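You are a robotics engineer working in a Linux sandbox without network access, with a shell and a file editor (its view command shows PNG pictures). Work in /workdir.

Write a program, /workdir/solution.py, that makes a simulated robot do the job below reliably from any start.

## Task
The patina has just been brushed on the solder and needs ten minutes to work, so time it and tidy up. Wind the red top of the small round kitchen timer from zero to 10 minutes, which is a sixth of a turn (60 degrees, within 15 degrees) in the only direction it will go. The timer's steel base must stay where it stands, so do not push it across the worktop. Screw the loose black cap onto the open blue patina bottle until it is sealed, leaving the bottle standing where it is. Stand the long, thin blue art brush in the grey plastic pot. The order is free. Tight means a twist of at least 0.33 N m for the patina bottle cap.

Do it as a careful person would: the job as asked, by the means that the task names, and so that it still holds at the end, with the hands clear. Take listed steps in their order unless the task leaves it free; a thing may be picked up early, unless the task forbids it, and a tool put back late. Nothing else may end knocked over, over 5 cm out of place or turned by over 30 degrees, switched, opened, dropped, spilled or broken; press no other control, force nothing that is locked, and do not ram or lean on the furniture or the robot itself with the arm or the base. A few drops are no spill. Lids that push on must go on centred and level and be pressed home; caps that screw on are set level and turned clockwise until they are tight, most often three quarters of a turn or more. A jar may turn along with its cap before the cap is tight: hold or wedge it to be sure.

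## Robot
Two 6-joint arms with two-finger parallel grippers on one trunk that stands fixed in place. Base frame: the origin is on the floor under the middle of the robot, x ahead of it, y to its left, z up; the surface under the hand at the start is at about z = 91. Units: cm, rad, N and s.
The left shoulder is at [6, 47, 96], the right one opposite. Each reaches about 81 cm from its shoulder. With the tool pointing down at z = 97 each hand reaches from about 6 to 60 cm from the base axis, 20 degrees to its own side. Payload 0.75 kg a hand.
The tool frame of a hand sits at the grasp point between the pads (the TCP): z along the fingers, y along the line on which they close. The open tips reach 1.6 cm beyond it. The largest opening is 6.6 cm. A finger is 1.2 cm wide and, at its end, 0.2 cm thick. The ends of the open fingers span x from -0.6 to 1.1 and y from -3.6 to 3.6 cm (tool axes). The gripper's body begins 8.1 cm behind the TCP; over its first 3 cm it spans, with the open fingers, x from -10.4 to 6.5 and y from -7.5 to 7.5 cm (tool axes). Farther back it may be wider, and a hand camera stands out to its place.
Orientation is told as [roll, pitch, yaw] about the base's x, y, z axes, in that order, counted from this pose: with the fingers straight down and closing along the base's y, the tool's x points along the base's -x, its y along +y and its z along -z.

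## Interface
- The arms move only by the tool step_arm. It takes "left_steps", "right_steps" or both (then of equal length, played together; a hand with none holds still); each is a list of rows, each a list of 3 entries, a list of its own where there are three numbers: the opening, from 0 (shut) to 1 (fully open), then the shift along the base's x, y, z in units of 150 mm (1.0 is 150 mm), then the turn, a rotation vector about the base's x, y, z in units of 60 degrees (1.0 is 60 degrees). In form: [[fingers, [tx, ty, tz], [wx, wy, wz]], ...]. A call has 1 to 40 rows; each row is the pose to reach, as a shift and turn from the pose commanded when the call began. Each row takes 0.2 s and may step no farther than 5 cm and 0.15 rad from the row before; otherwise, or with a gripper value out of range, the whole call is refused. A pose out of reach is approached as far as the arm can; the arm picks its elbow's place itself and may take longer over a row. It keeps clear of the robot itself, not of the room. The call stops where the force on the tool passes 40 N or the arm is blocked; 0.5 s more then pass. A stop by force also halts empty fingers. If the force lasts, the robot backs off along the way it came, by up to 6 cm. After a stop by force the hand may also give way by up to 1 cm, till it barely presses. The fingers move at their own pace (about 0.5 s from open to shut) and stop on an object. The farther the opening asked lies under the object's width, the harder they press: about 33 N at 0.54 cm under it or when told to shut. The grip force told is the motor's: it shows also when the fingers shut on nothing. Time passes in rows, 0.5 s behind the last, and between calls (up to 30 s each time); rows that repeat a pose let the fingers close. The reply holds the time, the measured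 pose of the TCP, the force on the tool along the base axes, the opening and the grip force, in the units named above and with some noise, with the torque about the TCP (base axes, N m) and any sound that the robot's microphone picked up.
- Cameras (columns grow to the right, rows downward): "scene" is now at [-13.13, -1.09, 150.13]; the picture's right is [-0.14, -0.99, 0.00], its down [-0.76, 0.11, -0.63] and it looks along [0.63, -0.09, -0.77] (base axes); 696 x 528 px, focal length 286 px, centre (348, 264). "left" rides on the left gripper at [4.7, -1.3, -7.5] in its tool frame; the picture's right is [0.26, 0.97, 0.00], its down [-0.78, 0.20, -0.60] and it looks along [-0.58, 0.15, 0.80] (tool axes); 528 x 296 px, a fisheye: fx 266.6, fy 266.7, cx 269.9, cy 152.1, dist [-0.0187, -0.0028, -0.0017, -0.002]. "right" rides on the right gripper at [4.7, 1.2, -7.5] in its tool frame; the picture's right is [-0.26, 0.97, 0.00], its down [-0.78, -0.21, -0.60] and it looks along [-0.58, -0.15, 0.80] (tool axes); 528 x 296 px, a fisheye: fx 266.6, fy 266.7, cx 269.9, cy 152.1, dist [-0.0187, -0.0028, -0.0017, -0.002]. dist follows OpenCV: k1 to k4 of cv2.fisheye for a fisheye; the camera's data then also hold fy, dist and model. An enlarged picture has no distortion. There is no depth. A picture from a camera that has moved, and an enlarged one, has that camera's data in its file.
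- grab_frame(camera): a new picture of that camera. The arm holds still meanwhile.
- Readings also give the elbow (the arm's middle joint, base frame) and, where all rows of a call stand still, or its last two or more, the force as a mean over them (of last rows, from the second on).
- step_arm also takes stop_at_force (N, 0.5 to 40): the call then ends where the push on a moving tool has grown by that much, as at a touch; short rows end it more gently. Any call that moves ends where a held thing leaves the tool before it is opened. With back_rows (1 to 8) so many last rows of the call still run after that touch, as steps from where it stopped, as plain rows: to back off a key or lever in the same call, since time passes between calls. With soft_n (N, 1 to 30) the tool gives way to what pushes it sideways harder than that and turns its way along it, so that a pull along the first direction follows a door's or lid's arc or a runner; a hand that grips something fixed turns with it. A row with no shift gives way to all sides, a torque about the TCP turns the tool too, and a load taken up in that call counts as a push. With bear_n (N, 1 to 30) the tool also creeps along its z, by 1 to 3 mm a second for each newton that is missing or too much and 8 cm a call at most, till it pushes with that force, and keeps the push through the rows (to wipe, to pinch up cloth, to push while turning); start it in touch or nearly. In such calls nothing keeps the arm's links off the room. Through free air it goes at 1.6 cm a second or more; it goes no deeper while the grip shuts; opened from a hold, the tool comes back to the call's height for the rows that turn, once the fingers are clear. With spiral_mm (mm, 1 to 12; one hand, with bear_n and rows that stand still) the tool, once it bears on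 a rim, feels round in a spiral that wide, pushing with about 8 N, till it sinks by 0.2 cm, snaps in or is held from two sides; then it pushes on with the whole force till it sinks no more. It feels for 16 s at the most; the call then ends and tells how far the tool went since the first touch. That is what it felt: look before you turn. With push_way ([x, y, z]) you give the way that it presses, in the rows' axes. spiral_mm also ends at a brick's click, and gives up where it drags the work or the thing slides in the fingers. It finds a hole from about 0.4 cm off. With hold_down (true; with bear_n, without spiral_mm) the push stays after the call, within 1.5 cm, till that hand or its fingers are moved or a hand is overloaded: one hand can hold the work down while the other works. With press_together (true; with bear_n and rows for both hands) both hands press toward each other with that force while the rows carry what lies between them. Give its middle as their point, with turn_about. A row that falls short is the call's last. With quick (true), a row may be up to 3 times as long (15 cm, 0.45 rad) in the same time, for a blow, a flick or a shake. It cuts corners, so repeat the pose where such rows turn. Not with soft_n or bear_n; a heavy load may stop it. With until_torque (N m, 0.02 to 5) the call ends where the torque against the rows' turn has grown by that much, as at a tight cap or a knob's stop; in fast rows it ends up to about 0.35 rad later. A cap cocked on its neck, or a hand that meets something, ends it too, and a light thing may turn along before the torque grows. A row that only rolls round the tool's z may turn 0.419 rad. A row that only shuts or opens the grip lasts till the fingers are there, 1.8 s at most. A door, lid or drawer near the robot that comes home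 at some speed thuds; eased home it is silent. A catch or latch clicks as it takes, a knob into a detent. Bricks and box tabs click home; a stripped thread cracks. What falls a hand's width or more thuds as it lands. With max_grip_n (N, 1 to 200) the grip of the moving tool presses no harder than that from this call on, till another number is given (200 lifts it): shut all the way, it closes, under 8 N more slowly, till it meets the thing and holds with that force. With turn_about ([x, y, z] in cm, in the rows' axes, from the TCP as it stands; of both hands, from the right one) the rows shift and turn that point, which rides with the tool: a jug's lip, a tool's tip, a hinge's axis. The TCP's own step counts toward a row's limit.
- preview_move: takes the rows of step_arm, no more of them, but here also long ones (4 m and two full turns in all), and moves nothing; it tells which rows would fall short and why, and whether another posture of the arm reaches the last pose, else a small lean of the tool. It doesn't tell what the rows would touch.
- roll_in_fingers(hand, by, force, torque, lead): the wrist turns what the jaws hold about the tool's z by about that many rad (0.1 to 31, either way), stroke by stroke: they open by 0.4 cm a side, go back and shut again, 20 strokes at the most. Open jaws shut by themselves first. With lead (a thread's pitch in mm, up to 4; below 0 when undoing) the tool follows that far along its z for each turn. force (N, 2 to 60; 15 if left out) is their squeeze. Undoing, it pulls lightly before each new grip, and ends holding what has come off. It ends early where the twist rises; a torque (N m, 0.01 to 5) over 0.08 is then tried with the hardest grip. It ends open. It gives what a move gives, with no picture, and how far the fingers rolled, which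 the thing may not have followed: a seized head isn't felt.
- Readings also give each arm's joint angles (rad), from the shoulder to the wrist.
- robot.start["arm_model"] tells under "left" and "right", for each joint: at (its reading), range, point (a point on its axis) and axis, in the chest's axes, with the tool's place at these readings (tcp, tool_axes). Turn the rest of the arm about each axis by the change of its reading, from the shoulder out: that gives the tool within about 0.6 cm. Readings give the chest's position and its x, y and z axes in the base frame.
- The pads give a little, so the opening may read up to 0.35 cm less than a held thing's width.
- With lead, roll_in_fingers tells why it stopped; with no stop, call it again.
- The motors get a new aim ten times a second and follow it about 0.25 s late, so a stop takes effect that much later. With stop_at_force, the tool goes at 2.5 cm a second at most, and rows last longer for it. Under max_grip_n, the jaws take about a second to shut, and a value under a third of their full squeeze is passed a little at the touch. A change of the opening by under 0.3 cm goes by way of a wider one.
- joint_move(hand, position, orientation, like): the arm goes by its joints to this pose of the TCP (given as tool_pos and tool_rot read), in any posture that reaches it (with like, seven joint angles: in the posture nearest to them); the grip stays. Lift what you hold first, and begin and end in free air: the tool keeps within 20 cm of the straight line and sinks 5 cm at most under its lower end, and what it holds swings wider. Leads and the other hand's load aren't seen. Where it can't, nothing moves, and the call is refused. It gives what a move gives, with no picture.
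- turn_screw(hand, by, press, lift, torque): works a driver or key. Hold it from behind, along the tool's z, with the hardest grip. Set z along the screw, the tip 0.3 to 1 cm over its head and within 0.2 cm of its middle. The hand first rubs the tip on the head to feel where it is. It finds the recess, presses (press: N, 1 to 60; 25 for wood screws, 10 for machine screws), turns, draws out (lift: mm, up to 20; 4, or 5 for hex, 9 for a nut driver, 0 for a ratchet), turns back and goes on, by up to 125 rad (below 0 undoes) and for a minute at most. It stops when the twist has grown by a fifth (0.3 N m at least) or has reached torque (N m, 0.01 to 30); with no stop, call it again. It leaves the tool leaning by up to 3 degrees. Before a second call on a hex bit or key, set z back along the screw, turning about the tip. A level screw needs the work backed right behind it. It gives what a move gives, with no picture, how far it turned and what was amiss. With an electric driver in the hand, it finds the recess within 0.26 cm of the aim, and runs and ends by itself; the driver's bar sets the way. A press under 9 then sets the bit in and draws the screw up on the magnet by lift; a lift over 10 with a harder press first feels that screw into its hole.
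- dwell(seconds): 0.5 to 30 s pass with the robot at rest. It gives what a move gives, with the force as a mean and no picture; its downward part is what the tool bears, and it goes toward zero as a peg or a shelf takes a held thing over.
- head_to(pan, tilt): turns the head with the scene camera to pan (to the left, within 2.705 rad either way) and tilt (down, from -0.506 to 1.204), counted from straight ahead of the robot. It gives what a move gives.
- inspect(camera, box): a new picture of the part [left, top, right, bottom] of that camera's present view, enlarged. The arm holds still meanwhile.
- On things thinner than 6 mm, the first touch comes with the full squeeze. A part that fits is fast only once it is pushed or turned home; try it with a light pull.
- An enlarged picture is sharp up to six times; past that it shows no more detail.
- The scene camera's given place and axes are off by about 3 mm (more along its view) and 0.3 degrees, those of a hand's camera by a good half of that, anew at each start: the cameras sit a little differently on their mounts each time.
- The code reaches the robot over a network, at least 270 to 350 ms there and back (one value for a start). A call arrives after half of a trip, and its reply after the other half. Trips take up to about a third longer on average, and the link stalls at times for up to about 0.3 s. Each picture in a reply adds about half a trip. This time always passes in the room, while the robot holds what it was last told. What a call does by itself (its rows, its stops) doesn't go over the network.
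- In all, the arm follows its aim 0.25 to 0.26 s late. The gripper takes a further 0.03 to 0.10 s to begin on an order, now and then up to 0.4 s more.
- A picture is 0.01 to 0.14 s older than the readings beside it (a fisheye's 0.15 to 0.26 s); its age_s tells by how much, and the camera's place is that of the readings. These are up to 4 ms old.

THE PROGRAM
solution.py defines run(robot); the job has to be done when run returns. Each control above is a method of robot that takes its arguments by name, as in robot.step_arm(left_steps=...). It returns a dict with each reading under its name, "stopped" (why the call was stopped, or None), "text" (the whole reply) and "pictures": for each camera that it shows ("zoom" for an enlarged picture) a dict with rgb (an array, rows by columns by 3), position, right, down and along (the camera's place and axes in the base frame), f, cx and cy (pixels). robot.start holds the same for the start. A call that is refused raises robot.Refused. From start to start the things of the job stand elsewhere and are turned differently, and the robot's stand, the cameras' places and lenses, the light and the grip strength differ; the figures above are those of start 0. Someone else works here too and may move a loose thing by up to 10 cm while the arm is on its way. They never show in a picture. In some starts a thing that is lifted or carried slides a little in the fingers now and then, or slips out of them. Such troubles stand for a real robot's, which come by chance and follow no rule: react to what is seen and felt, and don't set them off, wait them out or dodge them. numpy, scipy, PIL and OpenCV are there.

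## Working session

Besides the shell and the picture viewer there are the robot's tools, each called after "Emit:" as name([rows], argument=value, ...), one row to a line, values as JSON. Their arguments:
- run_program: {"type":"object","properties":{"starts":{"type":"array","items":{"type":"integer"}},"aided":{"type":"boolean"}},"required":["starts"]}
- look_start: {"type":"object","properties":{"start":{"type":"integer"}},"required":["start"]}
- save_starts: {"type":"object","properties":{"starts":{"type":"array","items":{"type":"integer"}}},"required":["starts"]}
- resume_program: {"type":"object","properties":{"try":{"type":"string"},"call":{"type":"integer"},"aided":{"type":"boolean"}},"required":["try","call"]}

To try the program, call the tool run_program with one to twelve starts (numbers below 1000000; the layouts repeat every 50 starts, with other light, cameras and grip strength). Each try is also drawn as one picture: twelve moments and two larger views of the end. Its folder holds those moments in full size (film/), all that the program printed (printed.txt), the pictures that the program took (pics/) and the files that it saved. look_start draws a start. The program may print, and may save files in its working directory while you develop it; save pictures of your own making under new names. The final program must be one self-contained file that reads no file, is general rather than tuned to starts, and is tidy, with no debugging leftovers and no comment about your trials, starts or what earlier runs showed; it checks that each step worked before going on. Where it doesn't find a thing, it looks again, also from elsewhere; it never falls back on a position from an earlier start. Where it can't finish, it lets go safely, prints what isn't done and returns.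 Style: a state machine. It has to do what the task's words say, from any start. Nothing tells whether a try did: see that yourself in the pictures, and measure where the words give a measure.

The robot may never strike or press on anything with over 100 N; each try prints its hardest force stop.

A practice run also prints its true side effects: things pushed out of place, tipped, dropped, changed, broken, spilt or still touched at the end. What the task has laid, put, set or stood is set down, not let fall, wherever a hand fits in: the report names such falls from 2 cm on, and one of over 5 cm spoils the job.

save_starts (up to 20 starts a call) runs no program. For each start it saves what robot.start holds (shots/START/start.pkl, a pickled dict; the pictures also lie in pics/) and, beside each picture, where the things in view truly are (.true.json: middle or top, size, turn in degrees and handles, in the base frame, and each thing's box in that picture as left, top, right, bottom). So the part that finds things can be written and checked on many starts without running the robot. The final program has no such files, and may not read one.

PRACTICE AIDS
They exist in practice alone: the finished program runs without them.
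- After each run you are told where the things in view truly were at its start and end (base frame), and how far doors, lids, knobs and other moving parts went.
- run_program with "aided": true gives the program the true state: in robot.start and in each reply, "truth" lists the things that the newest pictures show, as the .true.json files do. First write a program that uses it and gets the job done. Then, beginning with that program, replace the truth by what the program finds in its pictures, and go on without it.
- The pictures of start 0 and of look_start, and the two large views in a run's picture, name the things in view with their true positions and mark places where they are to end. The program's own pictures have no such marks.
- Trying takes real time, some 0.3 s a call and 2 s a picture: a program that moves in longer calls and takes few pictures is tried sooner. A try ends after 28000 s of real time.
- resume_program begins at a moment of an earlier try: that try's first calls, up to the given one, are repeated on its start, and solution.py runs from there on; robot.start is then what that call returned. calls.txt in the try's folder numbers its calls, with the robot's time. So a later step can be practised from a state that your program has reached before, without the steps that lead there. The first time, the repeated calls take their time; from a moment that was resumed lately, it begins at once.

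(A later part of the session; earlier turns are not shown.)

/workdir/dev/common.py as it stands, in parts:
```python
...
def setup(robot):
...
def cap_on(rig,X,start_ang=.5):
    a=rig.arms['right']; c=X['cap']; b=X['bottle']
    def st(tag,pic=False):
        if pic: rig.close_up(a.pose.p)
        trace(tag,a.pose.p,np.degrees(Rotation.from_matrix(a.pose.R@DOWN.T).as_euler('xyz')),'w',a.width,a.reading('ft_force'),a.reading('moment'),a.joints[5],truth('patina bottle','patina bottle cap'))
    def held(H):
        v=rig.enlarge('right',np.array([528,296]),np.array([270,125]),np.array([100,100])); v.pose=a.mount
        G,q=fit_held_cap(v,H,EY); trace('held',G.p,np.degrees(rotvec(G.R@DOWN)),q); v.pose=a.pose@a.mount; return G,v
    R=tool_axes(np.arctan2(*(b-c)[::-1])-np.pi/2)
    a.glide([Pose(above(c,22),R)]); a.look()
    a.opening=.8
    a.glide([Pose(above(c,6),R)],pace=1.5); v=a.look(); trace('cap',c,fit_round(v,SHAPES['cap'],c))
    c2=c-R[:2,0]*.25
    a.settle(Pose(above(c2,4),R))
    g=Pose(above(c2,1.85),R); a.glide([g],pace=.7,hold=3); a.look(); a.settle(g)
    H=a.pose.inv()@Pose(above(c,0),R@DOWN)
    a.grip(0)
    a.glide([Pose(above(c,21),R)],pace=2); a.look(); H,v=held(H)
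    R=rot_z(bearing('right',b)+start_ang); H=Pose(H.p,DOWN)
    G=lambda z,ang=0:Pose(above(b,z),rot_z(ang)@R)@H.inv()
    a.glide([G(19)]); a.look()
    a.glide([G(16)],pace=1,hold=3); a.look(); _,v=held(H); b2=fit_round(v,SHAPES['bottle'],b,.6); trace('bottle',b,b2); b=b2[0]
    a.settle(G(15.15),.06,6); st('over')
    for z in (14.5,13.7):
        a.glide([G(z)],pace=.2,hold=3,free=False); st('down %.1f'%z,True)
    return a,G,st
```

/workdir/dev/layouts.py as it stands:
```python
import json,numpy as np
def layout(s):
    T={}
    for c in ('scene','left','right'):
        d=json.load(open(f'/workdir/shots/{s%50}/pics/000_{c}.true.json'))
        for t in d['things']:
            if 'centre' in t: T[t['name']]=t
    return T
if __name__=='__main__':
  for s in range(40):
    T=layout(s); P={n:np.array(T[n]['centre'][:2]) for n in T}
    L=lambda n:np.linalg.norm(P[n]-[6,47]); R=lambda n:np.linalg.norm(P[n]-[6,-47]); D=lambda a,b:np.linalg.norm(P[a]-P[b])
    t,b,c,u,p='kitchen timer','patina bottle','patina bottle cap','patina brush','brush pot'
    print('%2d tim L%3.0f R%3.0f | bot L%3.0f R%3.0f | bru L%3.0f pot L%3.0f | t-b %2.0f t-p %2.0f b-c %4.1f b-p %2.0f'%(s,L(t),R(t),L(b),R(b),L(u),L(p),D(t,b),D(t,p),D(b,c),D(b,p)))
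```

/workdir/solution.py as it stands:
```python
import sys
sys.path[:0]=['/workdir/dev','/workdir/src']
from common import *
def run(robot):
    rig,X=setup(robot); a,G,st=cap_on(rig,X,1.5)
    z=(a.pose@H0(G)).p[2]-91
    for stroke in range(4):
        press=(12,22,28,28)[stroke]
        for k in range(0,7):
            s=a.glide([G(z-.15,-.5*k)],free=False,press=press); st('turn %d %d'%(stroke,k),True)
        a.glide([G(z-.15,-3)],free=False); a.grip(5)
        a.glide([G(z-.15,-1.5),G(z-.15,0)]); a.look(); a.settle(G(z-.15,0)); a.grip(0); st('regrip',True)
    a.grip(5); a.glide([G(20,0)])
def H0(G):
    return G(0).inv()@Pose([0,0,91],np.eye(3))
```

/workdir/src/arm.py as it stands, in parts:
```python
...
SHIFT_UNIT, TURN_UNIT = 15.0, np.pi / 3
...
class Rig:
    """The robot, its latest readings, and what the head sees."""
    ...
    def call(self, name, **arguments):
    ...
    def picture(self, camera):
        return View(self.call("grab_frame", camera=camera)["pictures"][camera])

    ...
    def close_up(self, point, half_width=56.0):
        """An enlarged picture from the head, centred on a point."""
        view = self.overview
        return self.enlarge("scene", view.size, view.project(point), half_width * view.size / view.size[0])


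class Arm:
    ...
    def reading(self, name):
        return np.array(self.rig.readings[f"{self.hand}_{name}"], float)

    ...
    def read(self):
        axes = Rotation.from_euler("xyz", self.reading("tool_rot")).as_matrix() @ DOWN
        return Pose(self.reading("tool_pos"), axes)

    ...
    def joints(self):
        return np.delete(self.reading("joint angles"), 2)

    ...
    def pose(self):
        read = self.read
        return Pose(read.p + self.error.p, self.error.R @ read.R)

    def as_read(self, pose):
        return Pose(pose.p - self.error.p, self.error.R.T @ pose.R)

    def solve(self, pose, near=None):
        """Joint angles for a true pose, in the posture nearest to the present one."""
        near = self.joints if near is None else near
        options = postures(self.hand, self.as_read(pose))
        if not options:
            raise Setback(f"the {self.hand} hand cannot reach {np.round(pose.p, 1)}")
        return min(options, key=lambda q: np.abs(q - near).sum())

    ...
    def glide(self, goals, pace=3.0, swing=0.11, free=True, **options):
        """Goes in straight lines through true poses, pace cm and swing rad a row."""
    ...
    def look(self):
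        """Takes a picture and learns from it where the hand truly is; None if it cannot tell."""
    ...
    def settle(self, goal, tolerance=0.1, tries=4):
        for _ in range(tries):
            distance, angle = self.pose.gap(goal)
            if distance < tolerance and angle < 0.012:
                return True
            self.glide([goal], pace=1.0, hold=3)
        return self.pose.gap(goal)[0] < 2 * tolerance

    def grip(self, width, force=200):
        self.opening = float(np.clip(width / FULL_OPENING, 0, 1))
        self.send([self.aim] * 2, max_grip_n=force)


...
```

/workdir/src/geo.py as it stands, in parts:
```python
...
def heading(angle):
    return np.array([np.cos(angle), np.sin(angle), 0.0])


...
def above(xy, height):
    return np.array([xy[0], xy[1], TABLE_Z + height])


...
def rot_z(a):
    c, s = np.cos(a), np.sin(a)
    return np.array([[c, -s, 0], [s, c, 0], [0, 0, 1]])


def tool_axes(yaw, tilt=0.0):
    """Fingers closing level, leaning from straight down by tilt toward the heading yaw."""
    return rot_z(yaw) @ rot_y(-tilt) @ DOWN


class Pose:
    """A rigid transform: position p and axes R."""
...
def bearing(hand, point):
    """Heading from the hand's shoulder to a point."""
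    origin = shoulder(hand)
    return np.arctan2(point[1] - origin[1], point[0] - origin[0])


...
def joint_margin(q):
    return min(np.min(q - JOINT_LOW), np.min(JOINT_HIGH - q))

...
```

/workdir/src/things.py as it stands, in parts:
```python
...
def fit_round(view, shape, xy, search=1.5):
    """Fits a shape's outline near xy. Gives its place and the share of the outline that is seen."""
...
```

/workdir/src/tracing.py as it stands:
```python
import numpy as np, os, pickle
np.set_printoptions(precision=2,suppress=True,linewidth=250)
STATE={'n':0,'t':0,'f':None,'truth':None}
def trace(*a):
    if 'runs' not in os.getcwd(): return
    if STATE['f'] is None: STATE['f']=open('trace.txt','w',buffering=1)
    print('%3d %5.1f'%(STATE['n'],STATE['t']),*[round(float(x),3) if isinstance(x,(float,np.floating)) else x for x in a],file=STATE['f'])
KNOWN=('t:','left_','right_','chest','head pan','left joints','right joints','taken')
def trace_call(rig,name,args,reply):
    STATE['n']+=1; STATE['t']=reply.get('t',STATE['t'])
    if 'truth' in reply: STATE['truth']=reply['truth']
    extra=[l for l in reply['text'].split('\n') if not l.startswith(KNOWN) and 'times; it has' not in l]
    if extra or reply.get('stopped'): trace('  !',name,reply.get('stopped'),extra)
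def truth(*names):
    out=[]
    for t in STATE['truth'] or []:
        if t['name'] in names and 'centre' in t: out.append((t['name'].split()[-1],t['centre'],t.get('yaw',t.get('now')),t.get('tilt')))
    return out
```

```bash
cd /workdir && sed -n 76,84p runs/012_start1/calls.txt | cut -c1-200; cat > dev/exp8.py <<'EOF'
import sys
sys.path[:0]=['/workdir/dev','/workdir/src']
from common import *
def run(robot):
    rig=Rig(robot); a=rig.arms['right']
    def st(tag): trace(tag,a.read.p,'w',a.width,a.reading('ft_force'),a.reading('moment'),a.joints[5],truth('patina bottle','patina bottle cap'))
    def pic(): rig.call('inspect',camera='scene',box=[350,230,470,320])
    pic(); st('start')
    for tq in (.1,.15,.2,.25,.3,.35,.4):
        R=a.read.R; z=R[:,2]
        rows=[[0,[0,0,0],[0,0,0]]]*8+[[0,[0,0,0],(z*.025*k/TURN_UNIT).tolist()] for k in range(1,13)]
        r=rig.call('step_arm',right_steps=rows,bear_n=30,until_torque=tq,turn_about=(R@[.19,.05,0]).tolist())
        pic(); st('tq %.2f'%tq)
EOF
cp dev/exp8.py solution.py
```

```text
76 117.5 s step_arm
77 117.9 s grab_frame
78 120.3 s step_arm
79 122.2 s step_arm
80 122.6 s inspect
81 124.2 s step_arm
82 124.5 s inspect
83 126.9 s step_arm
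84 127.2 s inspect
```

Emit:
resume_program(try="012_start1", call=79, aided=true)

```text
start 1: the program ran to its end; ended at 144 s after 15 calls; force stops 7, the hardest at 40 N; side effects: patina bottle was pushed out of place; patina bottle is still touched; patina bottle/cap is still touched; picture: runs/013_start1/film.png
truly, at the start (base frame, cm): timer dial middle [43.3, 1.8, 95.8], turned to 0.0 degrees (shut 0.0, open 355.0); patina bottle middle [30.4, -15.2, 98.4], turned 90.0 degrees; patina brush middle [56.1, 40.3, 91.5], turned 178.0 degrees; brush pot top [33.9, 34.5, 91.4], turned 90.0 degrees; kitchen timer middle [43.3, 1.8, 92.7], turned -168.0 degrees; brush pot middle [33.9, 34.5, 96.0], turned 90.0 degrees; patina bottle cap middle [37.0, -25.0, 91.8], turned -90.0 degrees; heart suncatcher middle [54.3, 17.0, 91.2], turned -82.0 degrees; leaf suncatcher middle [56.9, 28.4, 91.2], turned -96.0 degrees; supply unit drawer middle [46.4, 13.0, 78.8], slid to 0.0 (shut 0.0, open 47.5)
truly, at the end (base frame, cm): timer dial middle [43.3, 1.8, 95.8], turned to 0.0 degrees (shut 0.0, open 355.0); patina bottle middle [34.4, -10.9, 98.4], turned -16.0 degrees; patina brush middle [56.1, 40.3, 91.5], turned 178.0 degrees; brush pot top [33.9, 34.5, 91.4], turned 90.0 degrees; kitchen timer middle [43.3, 1.8, 92.7], turned -168.0 degrees; patina bottle cap middle [34.4, -10.9, 105.4], turned 21.0 degrees; brush pot middle [33.9, 34.5, 96.0], turned 90.0 degrees; towel unit drawer middle [46.4, -27.0, 78.8], slid to 0.0 (shut 0.0, open 47.5); stained paper towel middle [63.5, -25.5, 91.1], its own corners [[49.3, -14.5, 91.0], [49.9, -37.2, 91.1], [77.7, -36.5, 91.2], [77.1, -13.8, 91.1]], 100% lying open; heart suncatcher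 middle [54.3, 17.0, 91.2], turned -82.0 degrees; supply unit drawer middle [46.4, 13.0, 78.8], slid to 0.0 (shut 0.0, open 47.5); grinder switch middle [50.9, 74.4, 95.7], turned to -7.0 degrees (shut -7.0, open 7.0)
truly, parts that move: timer dial turns from 0 (shut) to 355 (open) degrees: 0 at the start, 0 to 0 on the way, 0 at the end; supply unit drawer slides from 0 (shut) to 475 (open) mm: 0 at the start, 0 to 0 on the way, 0 at the end; towel unit drawer slides from 0 (shut) to 475 (open) mm: 0 at the start, 0 to 0 on the way, 0 at the end; grinder switch turns from -7 (shut) to 7 (open) degrees: -7 at the start, -7 to -7 on the way, -7 at the end
```

```bash
cd /workdir && cat runs/013_start1/trace.txt | sed -e "s/'bottle', //; s/'cap', //; s/  */ /g" | cut -c1-260
```

```text
 1 0.0 start [ 30.5 -14.92 106.62] w 2.99 [2.9 4.5 2.1] [-0.34 0.2 -0.02] -1.522 [([30.6, -15.4, 98.4], -8.0, 0), ([30.6, -15.4, 105.4], 29.0, 0)]
 2 125.0 ! step_arm stopped in row 8 (right hand): the force on the tool passed its limit at 40 N (the readings are from after the stop); the commanded pose is now the measured one ['stops so far: 1, the hardest at 40 N', 'stopped in row 8 (right hand): the fo
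 3 125.0 tq 0.10 [ 30.53 -14.92 106.54] w 3.0 [-4.8 -4.7 -1.3] [ 0.19 -0.24 -0.04] -1.522 [([30.7, -15.4, 98.4], -8.0, 0), ([30.7, -15.4, 105.4], 29.0, 0)]
 4 127.8 ! step_arm stopped in row 8 (right hand): the force on the tool passed its limit at 40 N (the readings are from after the stop); the commanded pose is now the measured one ['stops so far: 2, the hardest at 40 N', 'stopped in row 8 (right hand): the fo
 5 127.8 tq 0.15 [ 30.86 -14.6 106.39] w 3.1 [-3.4 -3.4 -1.3] [ 0.21 -0.3 -0.03] -1.522 [([30.9, -15.2, 98.5], -8.0, 2), ([31.1, -15.0, 105.4], 29.0, 2)]
 6 130.7 ! step_arm stopped in row 8 (right hand): the force on the tool passed its limit at 40 N (the readings are from after the stop); the commanded pose is now the measured one ['stops so far: 3, the hardest at 40 N', 'stopped in row 8 (right hand): the fo
 7 130.7 tq 0.20 [ 31.23 -14.16 106.28] w 3.22 [-3.1 -4.3 -0.6] [ 0.19 -0.25 0. ] -1.522 [([31.1, -14.9, 98.5], -8.0, 5), ([31.5, -14.6, 105.5], 29.0, 5)]
 8 133.6 ! step_arm stopped in row 8 (right hand): the force on the tool passed its limit at 40 N (the readings are from after the stop); the commanded pose is now the measured one ['stops so far: 4, the hardest at 40 N', 'stopped in row 8 (right hand): the fo
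 9 133.6 tq 0.25 [ 31.6 -13.65 106.21] w 3.2 [-4.6 -4.6 -0.5] [ 0.09 -0.21 -0.08] -1.522 [([31.8, -14.1, 98.4], -8.0, 1), ([31.9, -14.0, 105.4], 29.0, 1)]
 10 136.6 ! step_arm stopped in row 9 (right hand): the force on the tool passed its limit at 40 N (the readings are from after the stop); the commanded pose is now the measured one ['stops so far: 5, the hardest at 40 N', 'stopped in row 9 (right hand): the f
 11 136.6 tq 0.30 [ 32.06 -12.97 106.2 ] w 3.26 [-1. 0.5 1.5] [-0.16 0.02 -0.03] -1.522 [([32.5, -13.2, 98.4], -9.0, 1), ([32.5, -13.3, 105.4], 29.0, 1)]
 12 139.3 ! step_arm stopped in row 8 (right hand): the force on the tool passed its limit at 40 N (the readings are from after the stop); the commanded pose is now the measured one ['stops so far: 6, the hardest at 40 N', 'stopped in row 8 (right hand): the f
 13 139.3 tq 0.35 [ 32.58 -12.25 106.28] w 3.33 [-1.1 -0.1 1.6] [-0.05 -0.06 -0.02] -1.522 [([33.1, -12.5, 98.4], -9.0, 1), ([33.1, -12.5, 105.4], 29.0, 1)]
 14 143.4 ! step_arm stopped in row 14 (right hand): the force on the tool passed its limit at 40 N (the readings are from after the stop); the commanded pose is now the measured one ['stops so far: 7, the hardest at 40 N', 'stopped in row 14 (right hand): the
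 15 143.4 tq 0.40 [ 33.74 -10.7 106.48] w 3.37 [-2.2 -3.1 -1.2] [ 0.01 0. -0.05] -1.421 [([34.4, -10.9, 98.4], -16.0, 0), ([34.4, -10.9, 105.4], 21.0, 1)]
```

```bash
cd /workdir && cat > dev/exp9.py <<'EOF'
import sys
sys.path[:0]=['/workdir/dev','/workdir/src']
from common import *
def run(robot):
    rig,X=setup(robot); a,G,st=cap_on(rig,X,2.6)
    z=(a.pose@H0(G)).p[2]-91
    a.glide([G(z-.15,0)],free=False,press=15)
    a.glide([G(z-.15,-.5*k) for k in range(10)],free=False,press=22); st('run',True)
    a.glide([G(z-.25,-4.5)],free=False); a.grip(5)
    a.glide([G(z-.25,-3),G(z-.25,-1)]); a.look(); a.settle(G(z-.25,-1)); a.grip(0); st('regrip',True)
    ang=-1
    for press in (25,40,52):
        a.glide([G(z-.3,ang)],free=False,press=press-8); a.glide([G(z-.3,ang)],free=False,press=press,hold=4); st('press %d'%press,True)
        for tq in (.12,.2,.28,.36):
            ang-=.3
            s=a.glide([G(z-.3,ang)],free=False,press=press,swing=.03,hold=0,until_torque=tq); st('tq %.2f'%tq,True)
            if s:
                ang=np.arctan2(*(a.pose.R@G(z,0).R.T)[1::-1,0]); ang=ang-2*np.pi*(ang>0)
            a.glide([G(z-.3,ang+.02)],free=False,press=press)
    a.glide([G(z-.25,ang)],free=False);a.grip(5); a.glide([G(20,ang)])
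def H0(G):
    return G(0).inv()@Pose([0,0,91],np.eye(3))
EOF
cp dev/exp9.py solution.py
```

```text
(no output)
```

Emit:
run_program(starts=[1], aided=true)

```text
start 1: the program ran to its end; ended at 183 s after 101 calls; force stops 0; side effects: none; picture: runs/014_start1/film.png
truly, at the start (base frame, cm): timer dial middle [43.3, 1.8, 95.8], turned to 0.0 degrees (shut 0.0, open 355.0); patina bottle middle [30.4, -15.2, 98.4], turned 90.0 degrees; patina brush middle [56.1, 40.3, 91.5], turned 178.0 degrees; brush pot top [33.9, 34.5, 91.4], turned 90.0 degrees; kitchen timer middle [43.3, 1.8, 92.7], turned -168.0 degrees; brush pot middle [33.9, 34.5, 96.0], turned 90.0 degrees; patina bottle cap middle [37.0, -25.0, 91.8], turned -90.0 degrees; heart suncatcher middle [54.3, 17.0, 91.2], turned -82.0 degrees; leaf suncatcher middle [56.9, 28.4, 91.2], turned -96.0 degrees; supply unit drawer middle [46.4, 13.0, 78.8], slid to 0.0 (shut 0.0, open 47.5)
truly, at the end (base frame, cm): timer dial middle [43.3, 1.8, 95.8], turned to 0.0 degrees (shut 0.0, open 355.0); patina bottle middle [31.6, -14.1, 98.4], turned -105.0 degrees; patina brush middle [56.1, 40.3, 91.5], turned 178.0 degrees; brush pot top [33.9, 34.5, 91.4], turned 90.0 degrees; kitchen timer middle [43.3, 1.8, 92.7], turned -168.0 degrees; patina bottle cap middle [31.6, -14.1, 105.4], turned -11.0 degrees; brush pot middle [33.9, 34.5, 96.0], turned 90.0 degrees; grinder switch middle [50.9, 74.4, 95.7], turned to -7.0 degrees (shut -7.0, open 7.0); towel unit drawer middle [46.4, -27.0, 78.8], slid to 0.0 (shut 0.0, open 47.5); stained paper towel middle [63.5, -25.5, 91.1], its own corners [[49.3, -14.5, 91.0], [49.9, -37.2, 91.1], [77.7, -36.5, 91.2], [77.1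, -13.8, 91.1]], 100% lying open
truly, parts that move: timer dial turns from 0 (shut) to 355 (open) degrees: 0 at the start, 0 to 0 on the way, 0 at the end; supply unit drawer slides from 0 (shut) to 475 (open) mm: 0 at the start, 0 to 0 on the way, 0 at the end; grinder switch turns from -7 (shut) to 7 (open) degrees: -7 at the start, -7 to -7 on the way, -7 at the end; towel unit drawer slides from 0 (shut) to 475 (open) mm: 0 at the start, 0 to 0 on the way, 0 at the end
```

```bash
cd /workdir && cat > dev/tr.sh <<'EOF'
#!/bin/bash
# usage: tr.sh [run folder] : compact trace
d=${1:-$(ls -d /workdir/runs/* | tail -1)}
grep -v "   glide\|   look" $d/trace.txt | sed -e "s/'bottle', //; s/'cap', //; s/  */ /g; s/\[ /[/g" | cut -c1-${2:-200}
EOF
chmod +x dev/tr.sh; dev/tr.sh | tail -n +7
```

```text
 39 60.8 down 13.7 [29.43 -15.19 106.59] [0.02 0.08 -157.47] w 2.94 [-3.7 -4.7 -7.7] [0.4 -0.15 -0.01] -2.618 [([30.4, -15.3, 98.4], 90.0, 1), ([30.4, -15.2, 105.7], 73.0, 1)]
 44 74.8 run [29.34 -15.52 106.29] [-0.05 0.13 -54.9 ] w 2.94 [-1.5 -1.8 7.6] [-0.01 0.35 0.05] 1.871 [([30.4, -15.6, 98.4], 75.0, 0), ([30.4, -15.6, 105.4], 175.0, 0)]
 53 93.1 regrip [29.5 -15.02 106.35] [-0.16 0.03 145.15] w 2.97 [3.1 2.3 0.1] [0.22 -0.24 0.03] -1.625 [([30.7, -15.4, 98.4], 75.0, 1), ([30.7, -15.4, 105.4], 175.0, 1)]
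 56 97.1 press 25 [29.41 -15.16 106.32] [-0.27 0.03 145.15] w 2.97 [1.9 0.6 11.5] [0.42 -0.25 0.03] -1.625 [([30.6, -15.5, 98.4], 75.0, 0), ([30.6, -15.5, 105.4], 175.0, 0)]
 58 101.4 tq 0.12 [29.38 -15.06 106.3 ] [-0.16 -0.13 128.77] w 2.97 [8.9 12.7 22.3] [0. 0.12 0.07] -1.337 [([30.5, -15.4, 98.4], 61.0, 0), ([30.5, -15.4, 105.4], 159.0, 0)]
 60 107.0 ! step_arm stopped in row 9 (right hand): the torque grew by the amount asked; the commanded pose is now the measured one ['stopped in row 9 (right hand): the torque grew by the amount asked
 61 107.0 tq 0.20 [29.5 -15.08 106.32] [-0.34 0.08 116.57] w 2.97 [0.8 -0.1 1.5] [-0.17 -0.01 -0.06] -1.124 [([30.6, -15.5, 98.4], 50.0, 0), ([30.6, -15.5, 105.4], 147.0, 0)]
 64 112.2 tq 0.28 [29.56 -15.13 106.31] [-0.24 0.19 99.95] w 2.97 [3.6 3. 6.6] [0.38 -0.18 0.11] -0.836 [([30.6, -15.6, 98.4], 33.0, 0), ([30.7, -15.6, 105.4], 130.0, 0)]
 67 117.4 tq 0.36 [29.54 -15.08 106.31] [-0.33 0.23 82.87] w 2.97 [3.7 4.4 7.7] [0.25 -0.11 0. ] -0.536 [([30.6, -15.5, 98.4], 16.0, 0), ([30.6, -15.5, 105.4], 113.0, 0)]
 71 122.8 press 40 [29.5 -15.17 106.33] [-0.33 0.29 82.87] w 2.97 [2.8 4.5 15.2] [0.51 -0.22 0.12] -0.536 [([30.6, -15.6, 98.4], 16.0, 0), ([30.5, -15.6, 105.4], 113.0, 0)]
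 73 128.6 tq 0.12 [29.44 -15.33 106.31] [-0.47 0.59 65.73] w 2.97 [-0.3 -0.8 12.8] [0.4 -0.23 0.09] -0.237 [([30.4, -15.8, 98.4], -1.0, 0), ([30.4, -15.8, 105.4], 96.0, 0)]
 76 135.1 tq 0.20 [29.22 -15.32 106.31] [-0.54 0.88 49.23] w 2.97 [-5.3 -4.7 9.5] [0.42 -0.07 0.16] 0.056 [([30.1, -15.7, 98.4], -18.0, 0), ([30.2, -15.7, 105.4], 79.0, 0)]
 79 141.5 tq 0.28 [29.06 -15.27 106.29] [-0.71 1.06 31.63] w 2.97 [-0.7 2.3 17.3] [0.17 0.36 0.13] 0.363 [([29.9, -15.6, 98.4], -35.0, 0), ([29.9, -15.6, 105.4], 62.0, 0)]
 82 148.7 tq 0.36 [28.87 -15.33 106.27] [-1.08 1.16 14.73] w 2.97 [-4.2 0.1 14. ] [-0.07 0.39 0.02] 0.661 [([29.7, -15.6, 98.4], -52.0, 0), ([29.7, -15.6, 105.4], 45.0, 0)]
 86 154.2 press 52 [28.91 -15.32 106.26] [-1.2 1.05 14.61] w 2.97 [0.9 6.7 25. ] [0.24 0.44 0.14] 0.661 [([29.7, -15.6, 98.4], -52.0, 0), ([29.8, -15.6, 105.4], 45.0, 0)]
 87 156.0 ! step_arm stopped in row 3 (right hand): the torque grew by the amount asked; the commanded pose is now the measured one ['stopped in row 3 (right hand): the torque grew by the amount asked
 88 156.0 tq 0.12 [28.77 -15.4 106.27] [-1.52 1.35 13.76] w 2.95 [-1.5 -0.1 0.3] [-0.28 0.13 -0.07] 0.682 [([29.7, -15.7, 98.4], -53.0, 0), ([29.6, -15.7, 105.4], 44.0, 0)]
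 91 161.9 tq 0.20 [29.22 -15.3 106.21] [0.1 0.33 -2.18] w 2.94 [7.1 11.4 30.2] [-0.13 0.26 0.12] 0.946 [([30.1, -15.5, 98.4], -70.0, 0), ([30.1, -15.5, 105.4], 27.0, 0)]
 94 169.1 tq 0.28 [29.26 -15.5 106.23] [-0.38 -0.27 -19.47] w 2.94 [4.9 7.7 27.6] [0.28 0.24 0.17] 1.25 [([30.1, -15.7, 98.4], -85.0, 0), ([30.1, -15.7, 105.4], 10.0, 0)]
 97 176.0 tq 0.36 [29.16 -15.61 106.19] [-0.83 -0.46 -36.47] w 2.93 [-6.4 -7.4 13.3] [0.53 0. 0.21] 1.548 [([30.1, -15.8, 98.4], -102.0, 0), ([30.1, -15.8, 105.4], -7.0, 0)]
```

```bash
cd /workdir && cat > dev/exp10.py <<'EOF'
import sys
sys.path[:0]=['/workdir/dev','/workdir/src']
from common import *
def H0(G):
    return G(0).inv()@Pose([0,0,91],np.eye(3))
def jm(a,P):
    Q=a.as_read(P); q=a.solve(P)
    a.rig.call('joint_move',hand=a.hand,position=Q.p.tolist(),orientation=Rotation.from_matrix(Q.R@DOWN).as_euler('xyz').tolist(),like=np.insert(q,2,0).tolist()); a.aim=Q
def run(robot):
    start=int(os.getcwd().split('start')[-1])
    rig,X=setup(robot)
    {1:hold,4:timer,3:carve}[start](rig,X)
def hold(rig,X):
    l=rig.arms['left']; b=X['bottle']; yaw=bearing('left',b); u=heading(yaw)
    l.glide([Pose(above(b,28)-u*22+EX*12,tool_axes(yaw,.3))]); l.look()
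    R=tool_axes(yaw,np.radians(75))
    l.glide([Pose(above(b,12)-u*12,R)]); v=l.look(); rig.picture('scene')
    l.glide([Pose(above(b,8.5)-u*6,R)],pace=1.5); v=l.look(); rig.close_up(l.pose.p,100); trace('b',b,fit_round(v,SHAPES['bottle'],b))
    l.glide([Pose(above(b,8),R)],pace=1); l.look(); rig.close_up(l.pose.p,100); trace(truth('patina bottle'))
    l.grip(0,6); l.grip(0); l.look(); rig.close_up(l.pose.p,100); trace(l.width,truth('patina bottle'))
    X['bottle']=fit_round(rig.close_up(above(b,10)),SHAPES['bottle'],b)[0]
    a,G,st=cap_on(rig,X,2.6)
    z=(a.pose@H0(G)).p[2]-91
    a.glide([G(z-.15,-.5*k) for k in range(9)],free=False,press=8); st('run',True); rig.picture('scene')
    for k in range(1,16):
        a.glide([G(z-.3,-4-.08*k)],free=False,press=4); st('t %d'%k,True)
    a.grip(5); a.glide([G(22,-5)]); l.grip(6.6); l.glide([Pose(above(b,12)-u*12,R)])
def timer(rig,X):
    a=rig.arms['left']; c=X['timer']; yaw=bearing('left',c)
    def st(tag):
        rig.close_up(above(c,3),40); trace(tag,a.pose.p,'w',a.width,a.reading('ft_force'),a.reading('moment'),a.joints[5],truth('timer dial','kitchen timer'))
    def G(h,ang=0): R=tool_axes(yaw+ang+.5); return Pose(above(c,h)-R[:,0]*.25,R)
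    a.glide([Pose(above(c,22),G(0).R)]); a.look()
    a.glide([G(10)],pace=1.5); v=a.look(); trace(c,fit_round(v,SHAPES['timer'],c)); a.settle(G(8)); st('over')
    a.glide([G(5.6)],pace=.5); a.look(); a.settle(G(5.6)); st('down')
    a.grip(0,12); st('grip'); a.look()
    for k in range(1,7):
        a.glide([G(5.6,-k*np.pi/18)],free=False); st('turn')
    a.grip(6.6); st('open'); a.glide([G(20,-np.pi/3)]); st('up')
    for k in range(4): rig.call('dwell',seconds=30); st('wait')
def carve(rig,X):
    a=rig.arms['left']; D=[]; box=[198,90,498,318]
    snap=lambda:rig.call('inspect',camera='scene',box=box)['pictures']['zoom']
    bg=snap(); rng=np.random.default_rng(0)
    a.glide([Pose([36,5,112],DOWN)]); a.look()
    for tilt,yaw in ((0,0),(.6,-.9),(.9,.3),(.9,-1.8)):
        for roll in np.arange(-3,3.01,.75)*(1 if yaw>=0 else -1):
            R=tool_axes(yaw,tilt)@rot_z(roll); P=Pose(np.array([28,6,118])+R[:,2]*12,R)
            try:
                if joint_margin(a.solve(P))<.05: continue
                jm(a,P)
            except Setback as e: trace(e); continue
            rig.call('dwell',seconds=.6); v=a.look()
            D.append(dict(q=a.joints,read=(a.read.p,a.read.R),pose=(a.pose.p,a.pose.R),ok=v.located,pic=snap()))
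    pickle.dump((bg,D),open('carve.pkl','wb'))
EOF
cp dev/exp10.py solution.py
```

```text
(no output)
```

Emit:
run_program(starts=[1,4,3], aided=true)

```text
start 1: the program crashed; ended at 12 s after 12 calls; force stops 0; side effects: none; picture: runs/015_start1/film.png
truly, at the start (base frame, cm): timer dial middle [43.3, 1.8, 95.8], turned to 0.0 degrees (shut 0.0, open 355.0); patina bottle middle [30.4, -15.2, 98.4], turned 90.0 degrees; patina brush middle [56.1, 40.3, 91.5], turned 178.0 degrees; brush pot top [33.9, 34.5, 91.4], turned 90.0 degrees; kitchen timer middle [43.3, 1.8, 92.7], turned -168.0 degrees; brush pot middle [33.9, 34.5, 96.0], turned 90.0 degrees; patina bottle cap middle [37.0, -25.0, 91.8], turned -90.0 degrees; heart suncatcher middle [54.3, 17.0, 91.2], turned -82.0 degrees; leaf suncatcher middle [56.9, 28.4, 91.2], turned -96.0 degrees; supply unit drawer middle [46.4, 13.0, 78.8], slid to 0.0 (shut 0.0, open 47.5)
truly, at the end (base frame, cm): timer dial middle [43.3, 1.8, 95.8], turned to 0.0 degrees (shut 0.0, open 355.0); patina bottle middle [30.4, -15.2, 98.4], turned 90.0 degrees; patina brush middle [56.1, 40.3, 91.5], turned 178.0 degrees; brush pot top [33.9, 34.5, 91.4], turned 90.0 degrees; kitchen timer middle [43.3, 1.8, 92.7], turned -168.0 degrees; brush pot middle [33.9, 34.5, 96.0], turned 90.0 degrees; grinder switch middle [50.9, 74.4, 95.7], turned to -7.0 degrees (shut -7.0, open 7.0); patina bottle cap middle [37.0, -25.0, 91.8], turned -90.0 degrees
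truly, parts that move: timer dial turns from 0 (shut) to 355 (open) degrees: 0 at the start, 0 to 0 on the way, 0 at the end; supply unit drawer slides from 0 (shut) to 475 (open) mm: 0 at the start, 0 to 0 on the way, 0 at the end; grinder switch turns from -7 (shut) to 7 (open) degrees: -7 at the start, -7 to -7 on the way, -7 at the end
Traceback (most recent call last):
  File "solution.py", line 12, in run
    {1:hold,4:timer,3:carve}[start](rig,X)
    ~~~~~~~~~~~~~~~~~~~~~~~~~~~~~~~^^^^^^^
  File "solution.py", line 15, in hold
    l.glide([Pose(above(b,28)-u*22+EX*12,tool_axes(yaw,.3))]); l.look()
    ~~~~~~~^^^^^^^^^^^^^^^^^^^^^^^^^^^^^^^^^^^^^^^^^^^^^^^^^^
  File "/workdir/src/arm.py", line 138, in glide
    q = self.solve(pose, q)
  File "/workdir/src/arm.py", line 89, in solve
    raise Setback(f"the {self.hand} hand cannot reach {np.round(pose.p, 1)}")
arm.Setback: the left hand cannot reach [ 33.7   5.4 119. ]

start 4: the program ran to its end; ended at 178 s after 50 calls; force stops 0; side effects: none; picture: runs/015_start4/film.png
truly, at the start (base frame, cm): timer dial middle [28.9, 12.6, 95.8], turned to 0.0 degrees (shut 0.0, open 355.0); patina bottle middle [44.6, -23.1, 98.4], turned 127.0 degrees; patina brush middle [62.9, 40.1, 91.5], turned 177.0 degrees; brush pot top [38.4, 29.0, 91.4], turned 83.0 degrees; kitchen timer middle [28.9, 12.6, 92.7], turned 158.0 degrees; brush pot middle [38.4, 29.0, 96.0], turned 83.0 degrees; patina bottle cap middle [37.0, -25.0, 91.8], turned -90.0 degrees; heart suncatcher middle [54.3, 17.0, 91.2], turned -82.0 degrees; leaf suncatcher middle [56.9, 28.5, 91.2], turned -96.0 degrees; supply unit drawer middle [46.4, 13.0, 78.8], slid to 0.0 (shut 0.0, open 47.5)
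truly, at the end (base frame, cm): timer dial middle [29.2, 12.9, 95.8], turned to 1.0 degrees (shut 0.0, open 355.0); patina bottle middle [44.6, -23.1, 98.4], turned 127.0 degrees; patina brush middle [62.9, 40.1, 91.5], turned 177.0 degrees; brush pot top [38.4, 29.0, 91.4], turned 83.0 degrees; kitchen timer middle [29.2, 12.9, 92.7], turned 108.0 degrees; brush pot middle [38.4, 29.0, 96.0], turned 83.0 degrees; heart suncatcher middle [54.3, 17.0, 91.2], turned -82.0 degrees; supply unit drawer middle [46.4, 13.0, 78.8], slid to 0.0 (shut 0.0, open 47.5); leaf suncatcher middle [56.9, 28.5, 91.2], turned -96.0 degrees; patina bottle cap middle [37.0, -25.0, 91.8], turned -90.0 degrees; star suncatcher middle [69.7, 17.3, 91.2], turned -76.0 degrees
truly, parts that move: timer dial turns from 0 (shut) to 355 (open) degrees: 0 at the start, 0 to 10.4 on the way, 1 at the end; supply unit drawer slides from 0 (shut) to 475 (open) mm: 0 at the start, 0 to 0 on the way, 0 at the end; grinder switch turns from -7 (shut) to 7 (open) degrees: -7 at the start, -7 to -7 on the way, -7 at the end

start 3: the program crashed; ended at 12 s after 13 calls; force stops 0; side effects: none; picture: runs/015_start3/film.png
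truly, at the start (base frame, cm): timer dial middle [48.8, -4.5, 95.8], turned to 0.0 degrees (shut 0.0, open 355.0); patina bottle middle [31.5, -25.5, 98.4], turned 130.0 degrees; patina brush middle [68.0, 38.5, 91.5], turned -2.0 degrees; brush pot top [44.5, 37.9, 91.4], turned -54.0 degrees; kitchen timer middle [48.8, -4.5, 92.7], turned -68.0 degrees; patina bottle cap middle [42.0, -25.0, 91.8], turned -90.0 degrees; brush pot middle [44.5, 37.9, 96.0], turned -54.0 degrees; heart suncatcher middle [59.3, 17.0, 91.2], turned -82.0 degrees; supply unit drawer middle [51.4, 13.0, 78.8], slid to 0.0 (shut 0.0, open 47.5)
truly, at the end (base frame, cm): timer dial middle [48.8, -4.5, 95.8], turned to 0.0 degrees (shut 0.0, open 355.0); patina bottle middle [31.5, -25.5, 98.4], turned 130.0 degrees; patina brush middle [68.0, 38.5, 91.5], turned -2.0 degrees; brush pot top [44.5, 37.9, 91.4], turned -54.0 degrees; kitchen timer middle [48.8, -4.5, 92.7], turned -68.0 degrees; brush pot middle [44.5, 37.9, 96.0], turned -54.0 degrees; grinder switch middle [55.9, 74.4, 95.7], turned to -7.0 degrees (shut -7.0, open 7.0); patina bottle cap middle [42.0, -25.0, 91.8], turned -90.0 degrees
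truly, parts that move: timer dial turns from 0 (shut) to 355 (open) degrees: 0 at the start, 0 to 0 on the way, 0 at the end; supply unit drawer slides from 0 (shut) to 475 (open) mm: 0 at the start, 0 to 0 on the way, 0 at the end; grinder switch turns from -7 (shut) to 7 (open) degrees: -7 at the start, -7 to -7 on the way, -7 at the end
Traceback (most recent call last):
  File "solution.py", line 12, in run
    {1:hold,4:timer,3:carve}[start](rig,X)
    ~~~~~~~~~~~~~~~~~~~~~~~~~~~~~~~^^^^^^^
  File "solution.py", line 45, in carve
    a.glide([Pose([36,5,112],DOWN)]); a.look()
    ~~~~~~~^^^^^^^^^^^^^^^^^^^^^^^^^
  File "/workdir/src/arm.py", line 138, in glide
    q = self.solve(pose, q)
  File "/workdir/src/arm.py", line 89, in solve
    raise Setback(f"the {self.hand} hand cannot reach {np.round(pose.p, 1)}")
arm.Setback: the left hand cannot reach [ 35.4   7.8 112.4]
```

```bash
cd /workdir && dev/tr.sh runs/015_start1; dev/tr.sh runs/015_start4; dev/tr.sh runs/015_start3;  grep look runs/015_start1/trace.txt | head -5
```

```text
 16 20.1 [29.24 13.11] (array([29.15, 13.05]), 1.0)
 19 25.1 over [29.51 12.99 98.98] w 6.59 [3.2 -2.7 1.7] [0.28 0.18 -0.03] 0.508 [('dial', [28.9, 12.6, 95.8], 0.0, None), ('timer', [28.9, 12.6, 92.7], 158.0, 0)]
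 23 30.6 down [29.47 13.05 96.53] w 6.59 [3. -5. 0.3] [0.29 0.2 -0.04] 0.508 [('dial', [28.9, 12.6, 95.8], -0.0, None), ('timer', [28.9, 12.6, 92.7], 158.0, 0)]
 25 32.9 grip [29.47 13.01 96.54] w 6.14 [3.4 -4.4 0.7] [0.33 0.27 -0.03] 0.51 [('dial', [29.0, 12.7, 95.8], -0.0, None), ('timer', [29.0, 12.7, 92.7], 158.0, 0)]
 28 35.8 turn [29.45 13.02 96.56] w 6.14 [-4.9 6.7 0.6] [-0.35 -0.12 0.03] 0.335 [('dial', [29.0, 12.8, 95.8], 1.3, None), ('timer', [29.0, 12.8, 92.8], 149.0, 0)]
 30 38.0 turn [29.53 12.91 96.6 ] w 6.14 [-1.7 2.9 -0.6] [-0.33 -0.17 0.08] 0.168 [('dial', [29.1, 12.8, 95.8], 1.1, None), ('timer', [29.1, 12.8, 92.8], 140.0, 0)]
 32 40.2 turn [29.48 12.94 96.6 ] w 6.14 [1.3 -1.7 -0.2] [-0.11 0.02 -0.04] -0.016 [('dial', [29.1, 12.9, 95.8], 1.0, None), ('timer', [29.2, 12.9, 92.8], 129.0, 0)]
 34 42.7 turn [29.36 12.87 96.59] w 6.14 [2. -4.1 1.2] [0.26 0.13 -0.02] -0.187 [('dial', [29.1, 12.8, 95.8], 1.0, None), ('timer', [29.1, 12.8, 92.7], 119.0, 0)]
 36 44.9 turn [29.35 12.89 96.56] w 6.14 [-0.1 0.4 -1.2] [-0.22 0.02 -0.03] -0.365 [('dial', [29.2, 12.9, 95.8], 10.3, None), ('timer', [29.2, 12.9, 92.7], 118.0, 0)]
 38 47.2 turn [29.3 12.86 96.67] w 6.14 [1.3 0.1 0.5] [-0.16 -0.01 -0.02] -0.532 [('dial', [29.2, 12.9, 95.9], 10.1, None), ('timer', [29.2, 12.9, 92.8], 108.0, 0)]
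 40 49.0 open [29.2 12.83 96.64] w 6.61 [2.3 -4.7 1.9] [0.23 0.03 0.01] -0.534 [('dial', [29.2, 12.9, 95.8], 9.9, None), ('timer', [29.2, 12.9, 92.7], 108.0, 0)]
 42 51.8 up [29.29 12.93 111.18] w 6.61 [-4.5 4.3 -5.2] [-0.21 -0.19 0.05] -0.536 [('dial', [29.2, 12.9, 95.8], 9.6, None), ('timer', [29.2, 12.9, 92.7], 108.0, 0)]
 44 83.2 wait [29.33 12.96 111.32] w 6.61 [-1.3 0.4 -0.5] [-0.01 -0.05 0.03] -0.536 [('dial', [29.2, 12.9, 95.8], 6.5, None), ('timer', [29.2, 12.9, 92.7], 108.0, 0)]
 46 114.6 wait [29.34 12.96 111.29] w 6.61 [0.1 -0.1 -0.4] [0.01 0.02 0.02] -0.538 [('dial', [29.2, 12.9, 95.8], 3.4, None), ('timer', [29.2, 12.9, 92.7], 108.0, 0)]
 48 146.0 wait [29.34 12.95 111.28] w 6.61 [-0.3 0.3 -0.1] [0. 0.03 0. ] -0.538 [('dial', [29.2, 12.9, 95.8], 1.0, None), ('timer', [29.2, 12.9, 92.7], 108.0, 0)]
 50 177.4 wait [29.34 12.95 111.27] w 6.61 [0. -0.1 0. ] [0. -0.01 0.01] -0.538 [('dial', [29.2, 12.9, 95.8], 1.0, None), ('timer', [29.2, 12.9, 92.7], 108.0, 0)]grep: runs/015_start1/trace.txt: No such file or directory
grep: runs/015_start3/trace.txt: No such file or directory
grep: runs/015_start1/trace.txt: No such file or directory
```

```bash
cd /workdir && python3 - <<'EOF'
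s=open('dev/exp10.py').read()
s=s.replace("l.glide([Pose(above(b,28)-u*22+EX*12,tool_axes(yaw,.3))]); l.look()","l.glide([Pose(above(b,18)-u*22+EX*12,tool_axes(yaw,.5))]); l.look()")
s=s.replace("a.glide([Pose([36,5,112],DOWN)]); a.look()","a.glide([Pose([33,13,110],DOWN)]); a.look()")
s=s.replace("np.array([28,6,118])","np.array([30,10,120])")
s=s.replace("a.grip(0,12); st('grip'); a.look()","a.grip(0,20); st('grip'); a.look(); a.glide([G(5.6)],free=False,press=16); st('press')")
s=s.replace("a.glide([G(5.6,-k*np.pi/18)],free=False); st('turn')","a.glide([G(5.6,-k*np.pi/18)],free=False,press=16); st('turn')")
s=s.replace("    a.grip(6.6); st('open')","    a.glide([G(5.6,-np.pi/3)],free=False); a.grip(6.6); st('open')").replace("for k in range(4): rig.call('dwell'","for k in range(1): rig.call('dwell'")
open('dev/exp10.py','w').write(s)
EOF
cp dev/exp10.py solution.py
```

```text
(no output)
```

Emit:
run_program(starts=[1,4,3], aided=true)

```text
start 1: the program ran to its end; ended at 132 s after 93 calls; force stops 0; side effects: none; picture: runs/016_start1/film.png
truly, at the start (base frame, cm): timer dial middle [43.3, 1.8, 95.8], turned to 0.0 degrees (shut 0.0, open 355.0); patina bottle middle [30.4, -15.2, 98.4], turned 90.0 degrees; patina brush middle [56.1, 40.3, 91.5], turned 178.0 degrees; brush pot top [33.9, 34.5, 91.4], turned 90.0 degrees; kitchen timer middle [43.3, 1.8, 92.7], turned -168.0 degrees; brush pot middle [33.9, 34.5, 96.0], turned 90.0 degrees; patina bottle cap middle [37.0, -25.0, 91.8], turned -90.0 degrees; heart suncatcher middle [54.3, 17.0, 91.2], turned -82.0 degrees; leaf suncatcher middle [56.9, 28.4, 91.2], turned -96.0 degrees; supply unit drawer middle [46.4, 13.0, 78.8], slid to 0.0 (shut 0.0, open 47.5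)
truly, at the end (base frame, cm): timer dial middle [43.3, 1.8, 95.8], turned to 0.0 degrees (shut 0.0, open 355.0); patina bottle middle [30.5, -15.2, 98.4], turned 90.0 degrees; patina brush middle [56.1, 40.3, 91.5], turned 178.0 degrees; kitchen timer middle [43.3, 1.8, 92.7], turned -168.0 degrees; patina bottle cap middle [30.5, -15.2, 105.6], turned 140.0 degrees; brush pot middle [33.9, 34.5, 96.0], turned 90.0 degrees; supply unit drawer middle [46.4, 13.0, 78.8], slid to 0.0 (shut 0.0, open 47.5); heart suncatcher middle [54.3, 17.0, 91.2], turned -82.0 degrees; leaf suncatcher middle [56.9, 28.4, 91.2], turned -96.0 degrees; towel unit drawer middle [46.4, -27.0, 78.8], slid to 0.0 (shut 0.0, open 47.5); stained paper towel middle [63.5, -25.5, 91.1], its own corners [[49.3, -14.5, 91.0], [49.9, -37.2, 91.1], [77.7, -36.5, 91.2], [77.1, -13.8, 91.1]], 100% lying open
truly, parts that move: timer dial turns from 0 (shut) to 355 (open) degrees: 0 at the start, 0 to 0 on the way, 0 at the end; supply unit drawer slides from 0 (shut) to 475 (open) mm: 0 at the start, 0 to 0 on the way, 0 at the end; grinder switch turns from -7 (shut) to 7 (open) degrees: -7 at the start, -7 to -7 on the way, -7 at the end; towel unit drawer slides from 0 (shut) to 475 (open) mm: 0 at the start, 0 to 0 on the way, 0 at the end

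start 4: the program ran to its end; ended at 89 s after 48 calls; force stops 0; side effects: none; picture: runs/016_start4/film.png
truly, at the start (base frame, cm): timer dial middle [28.9, 12.6, 95.8], turned to 0.0 degrees (shut 0.0, open 355.0); patina bottle middle [44.6, -23.1, 98.4], turned 127.0 degrees; patina brush middle [62.9, 40.1, 91.5], turned 177.0 degrees; brush pot top [38.4, 29.0, 91.4], turned 83.0 degrees; kitchen timer middle [28.9, 12.6, 92.7], turned 158.0 degrees; brush pot middle [38.4, 29.0, 96.0], turned 83.0 degrees; patina bottle cap middle [37.0, -25.0, 91.8], turned -90.0 degrees; heart suncatcher middle [54.3, 17.0, 91.2], turned -82.0 degrees; leaf suncatcher middle [56.9, 28.5, 91.2], turned -96.0 degrees; supply unit drawer middle [46.4, 13.0, 78.8], slid to 0.0 (shut 0.0, open 47.5)
truly, at the end (base frame, cm): timer dial middle [29.1, 12.8, 95.8], turned to 55.7 degrees (shut 0.0, open 355.0); patina bottle middle [44.6, -23.1, 98.4], turned 127.0 degrees; patina brush middle [62.9, 40.1, 91.5], turned 177.0 degrees; brush pot top [38.4, 29.0, 91.4], turned 83.0 degrees; kitchen timer middle [29.1, 12.8, 92.7], turned 157.0 degrees; brush pot middle [38.4, 29.0, 96.0], turned 83.0 degrees; heart suncatcher middle [54.3, 17.0, 91.2], turned -82.0 degrees; supply unit drawer middle [46.4, 13.0, 78.8], slid to 0.0 (shut 0.0, open 47.5); leaf suncatcher middle [56.9, 28.5, 91.2], turned -96.0 degrees; patina bottle cap middle [37.0, -25.0, 91.8], turned -90.0 degrees; star suncatcher middle [69.7, 17.3, 91.2], turned -76.0 degrees
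truly, parts that move: timer dial turns from 0 (shut) to 355 (open) degrees: 0 at the start, 0 to 59.4 on the way, 55.7 at the end; supply unit drawer slides from 0 (shut) to 475 (open) mm: 0 at the start, 0 to 0 on the way, 0 at the end; grinder switch turns from -7 (shut) to 7 (open) degrees: -7 at the start, -7 to -7 on the way, -7 at the end

start 3: the program ran to its end; ended at 182 s after 151 calls; force stops 0; side effects: none; picture: runs/016_start3/film.png
truly, at the start (base frame, cm): timer dial middle [48.8, -4.5, 95.8], turned to 0.0 degrees (shut 0.0, open 355.0); patina bottle middle [31.5, -25.5, 98.4], turned 130.0 degrees; patina brush middle [68.0, 38.5, 91.5], turned -2.0 degrees; brush pot top [44.5, 37.9, 91.4], turned -54.0 degrees; kitchen timer middle [48.8, -4.5, 92.7], turned -68.0 degrees; patina bottle cap middle [42.0, -25.0, 91.8], turned -90.0 degrees; brush pot middle [44.5, 37.9, 96.0], turned -54.0 degrees; heart suncatcher middle [59.3, 17.0, 91.2], turned -82.0 degrees; supply unit drawer middle [51.4, 13.0, 78.8], slid to 0.0 (shut 0.0, open 47.5)
truly, at the end (base frame, cm): timer dial middle [48.8, -4.5, 95.8], turned to 0.0 degrees (shut 0.0, open 355.0); patina bottle middle [31.5, -25.5, 98.4], turned 130.0 degrees; patina brush middle [68.0, 38.5, 91.5], turned -2.0 degrees; brush pot top [44.5, 37.9, 91.4], turned -54.0 degrees; kitchen timer middle [48.8, -4.5, 92.7], turned -68.0 degrees; patina bottle cap middle [42.0, -25.0, 91.8], turned -90.0 degrees; heart suncatcher middle [59.3, 17.0, 91.2], turned -82.0 degrees; supply unit drawer middle [51.4, 13.0, 78.8], slid to 0.0 (shut 0.0, open 47.5); brush pot middle [44.5, 37.9, 96.0], turned -54.0 degrees
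truly, parts that move: timer dial turns from 0 (shut) to 355 (open) degrees: 0 at the start, 0 to 0 on the way, 0 at the end; supply unit drawer slides from 0 (shut) to 475 (open) mm: 0 at the start, 0 to 0 on the way, 0 at the end; grinder switch turns from -7 (shut) to 7 (open) degrees: -7 at the start, -7 to -7 on the way, -7 at the end
```

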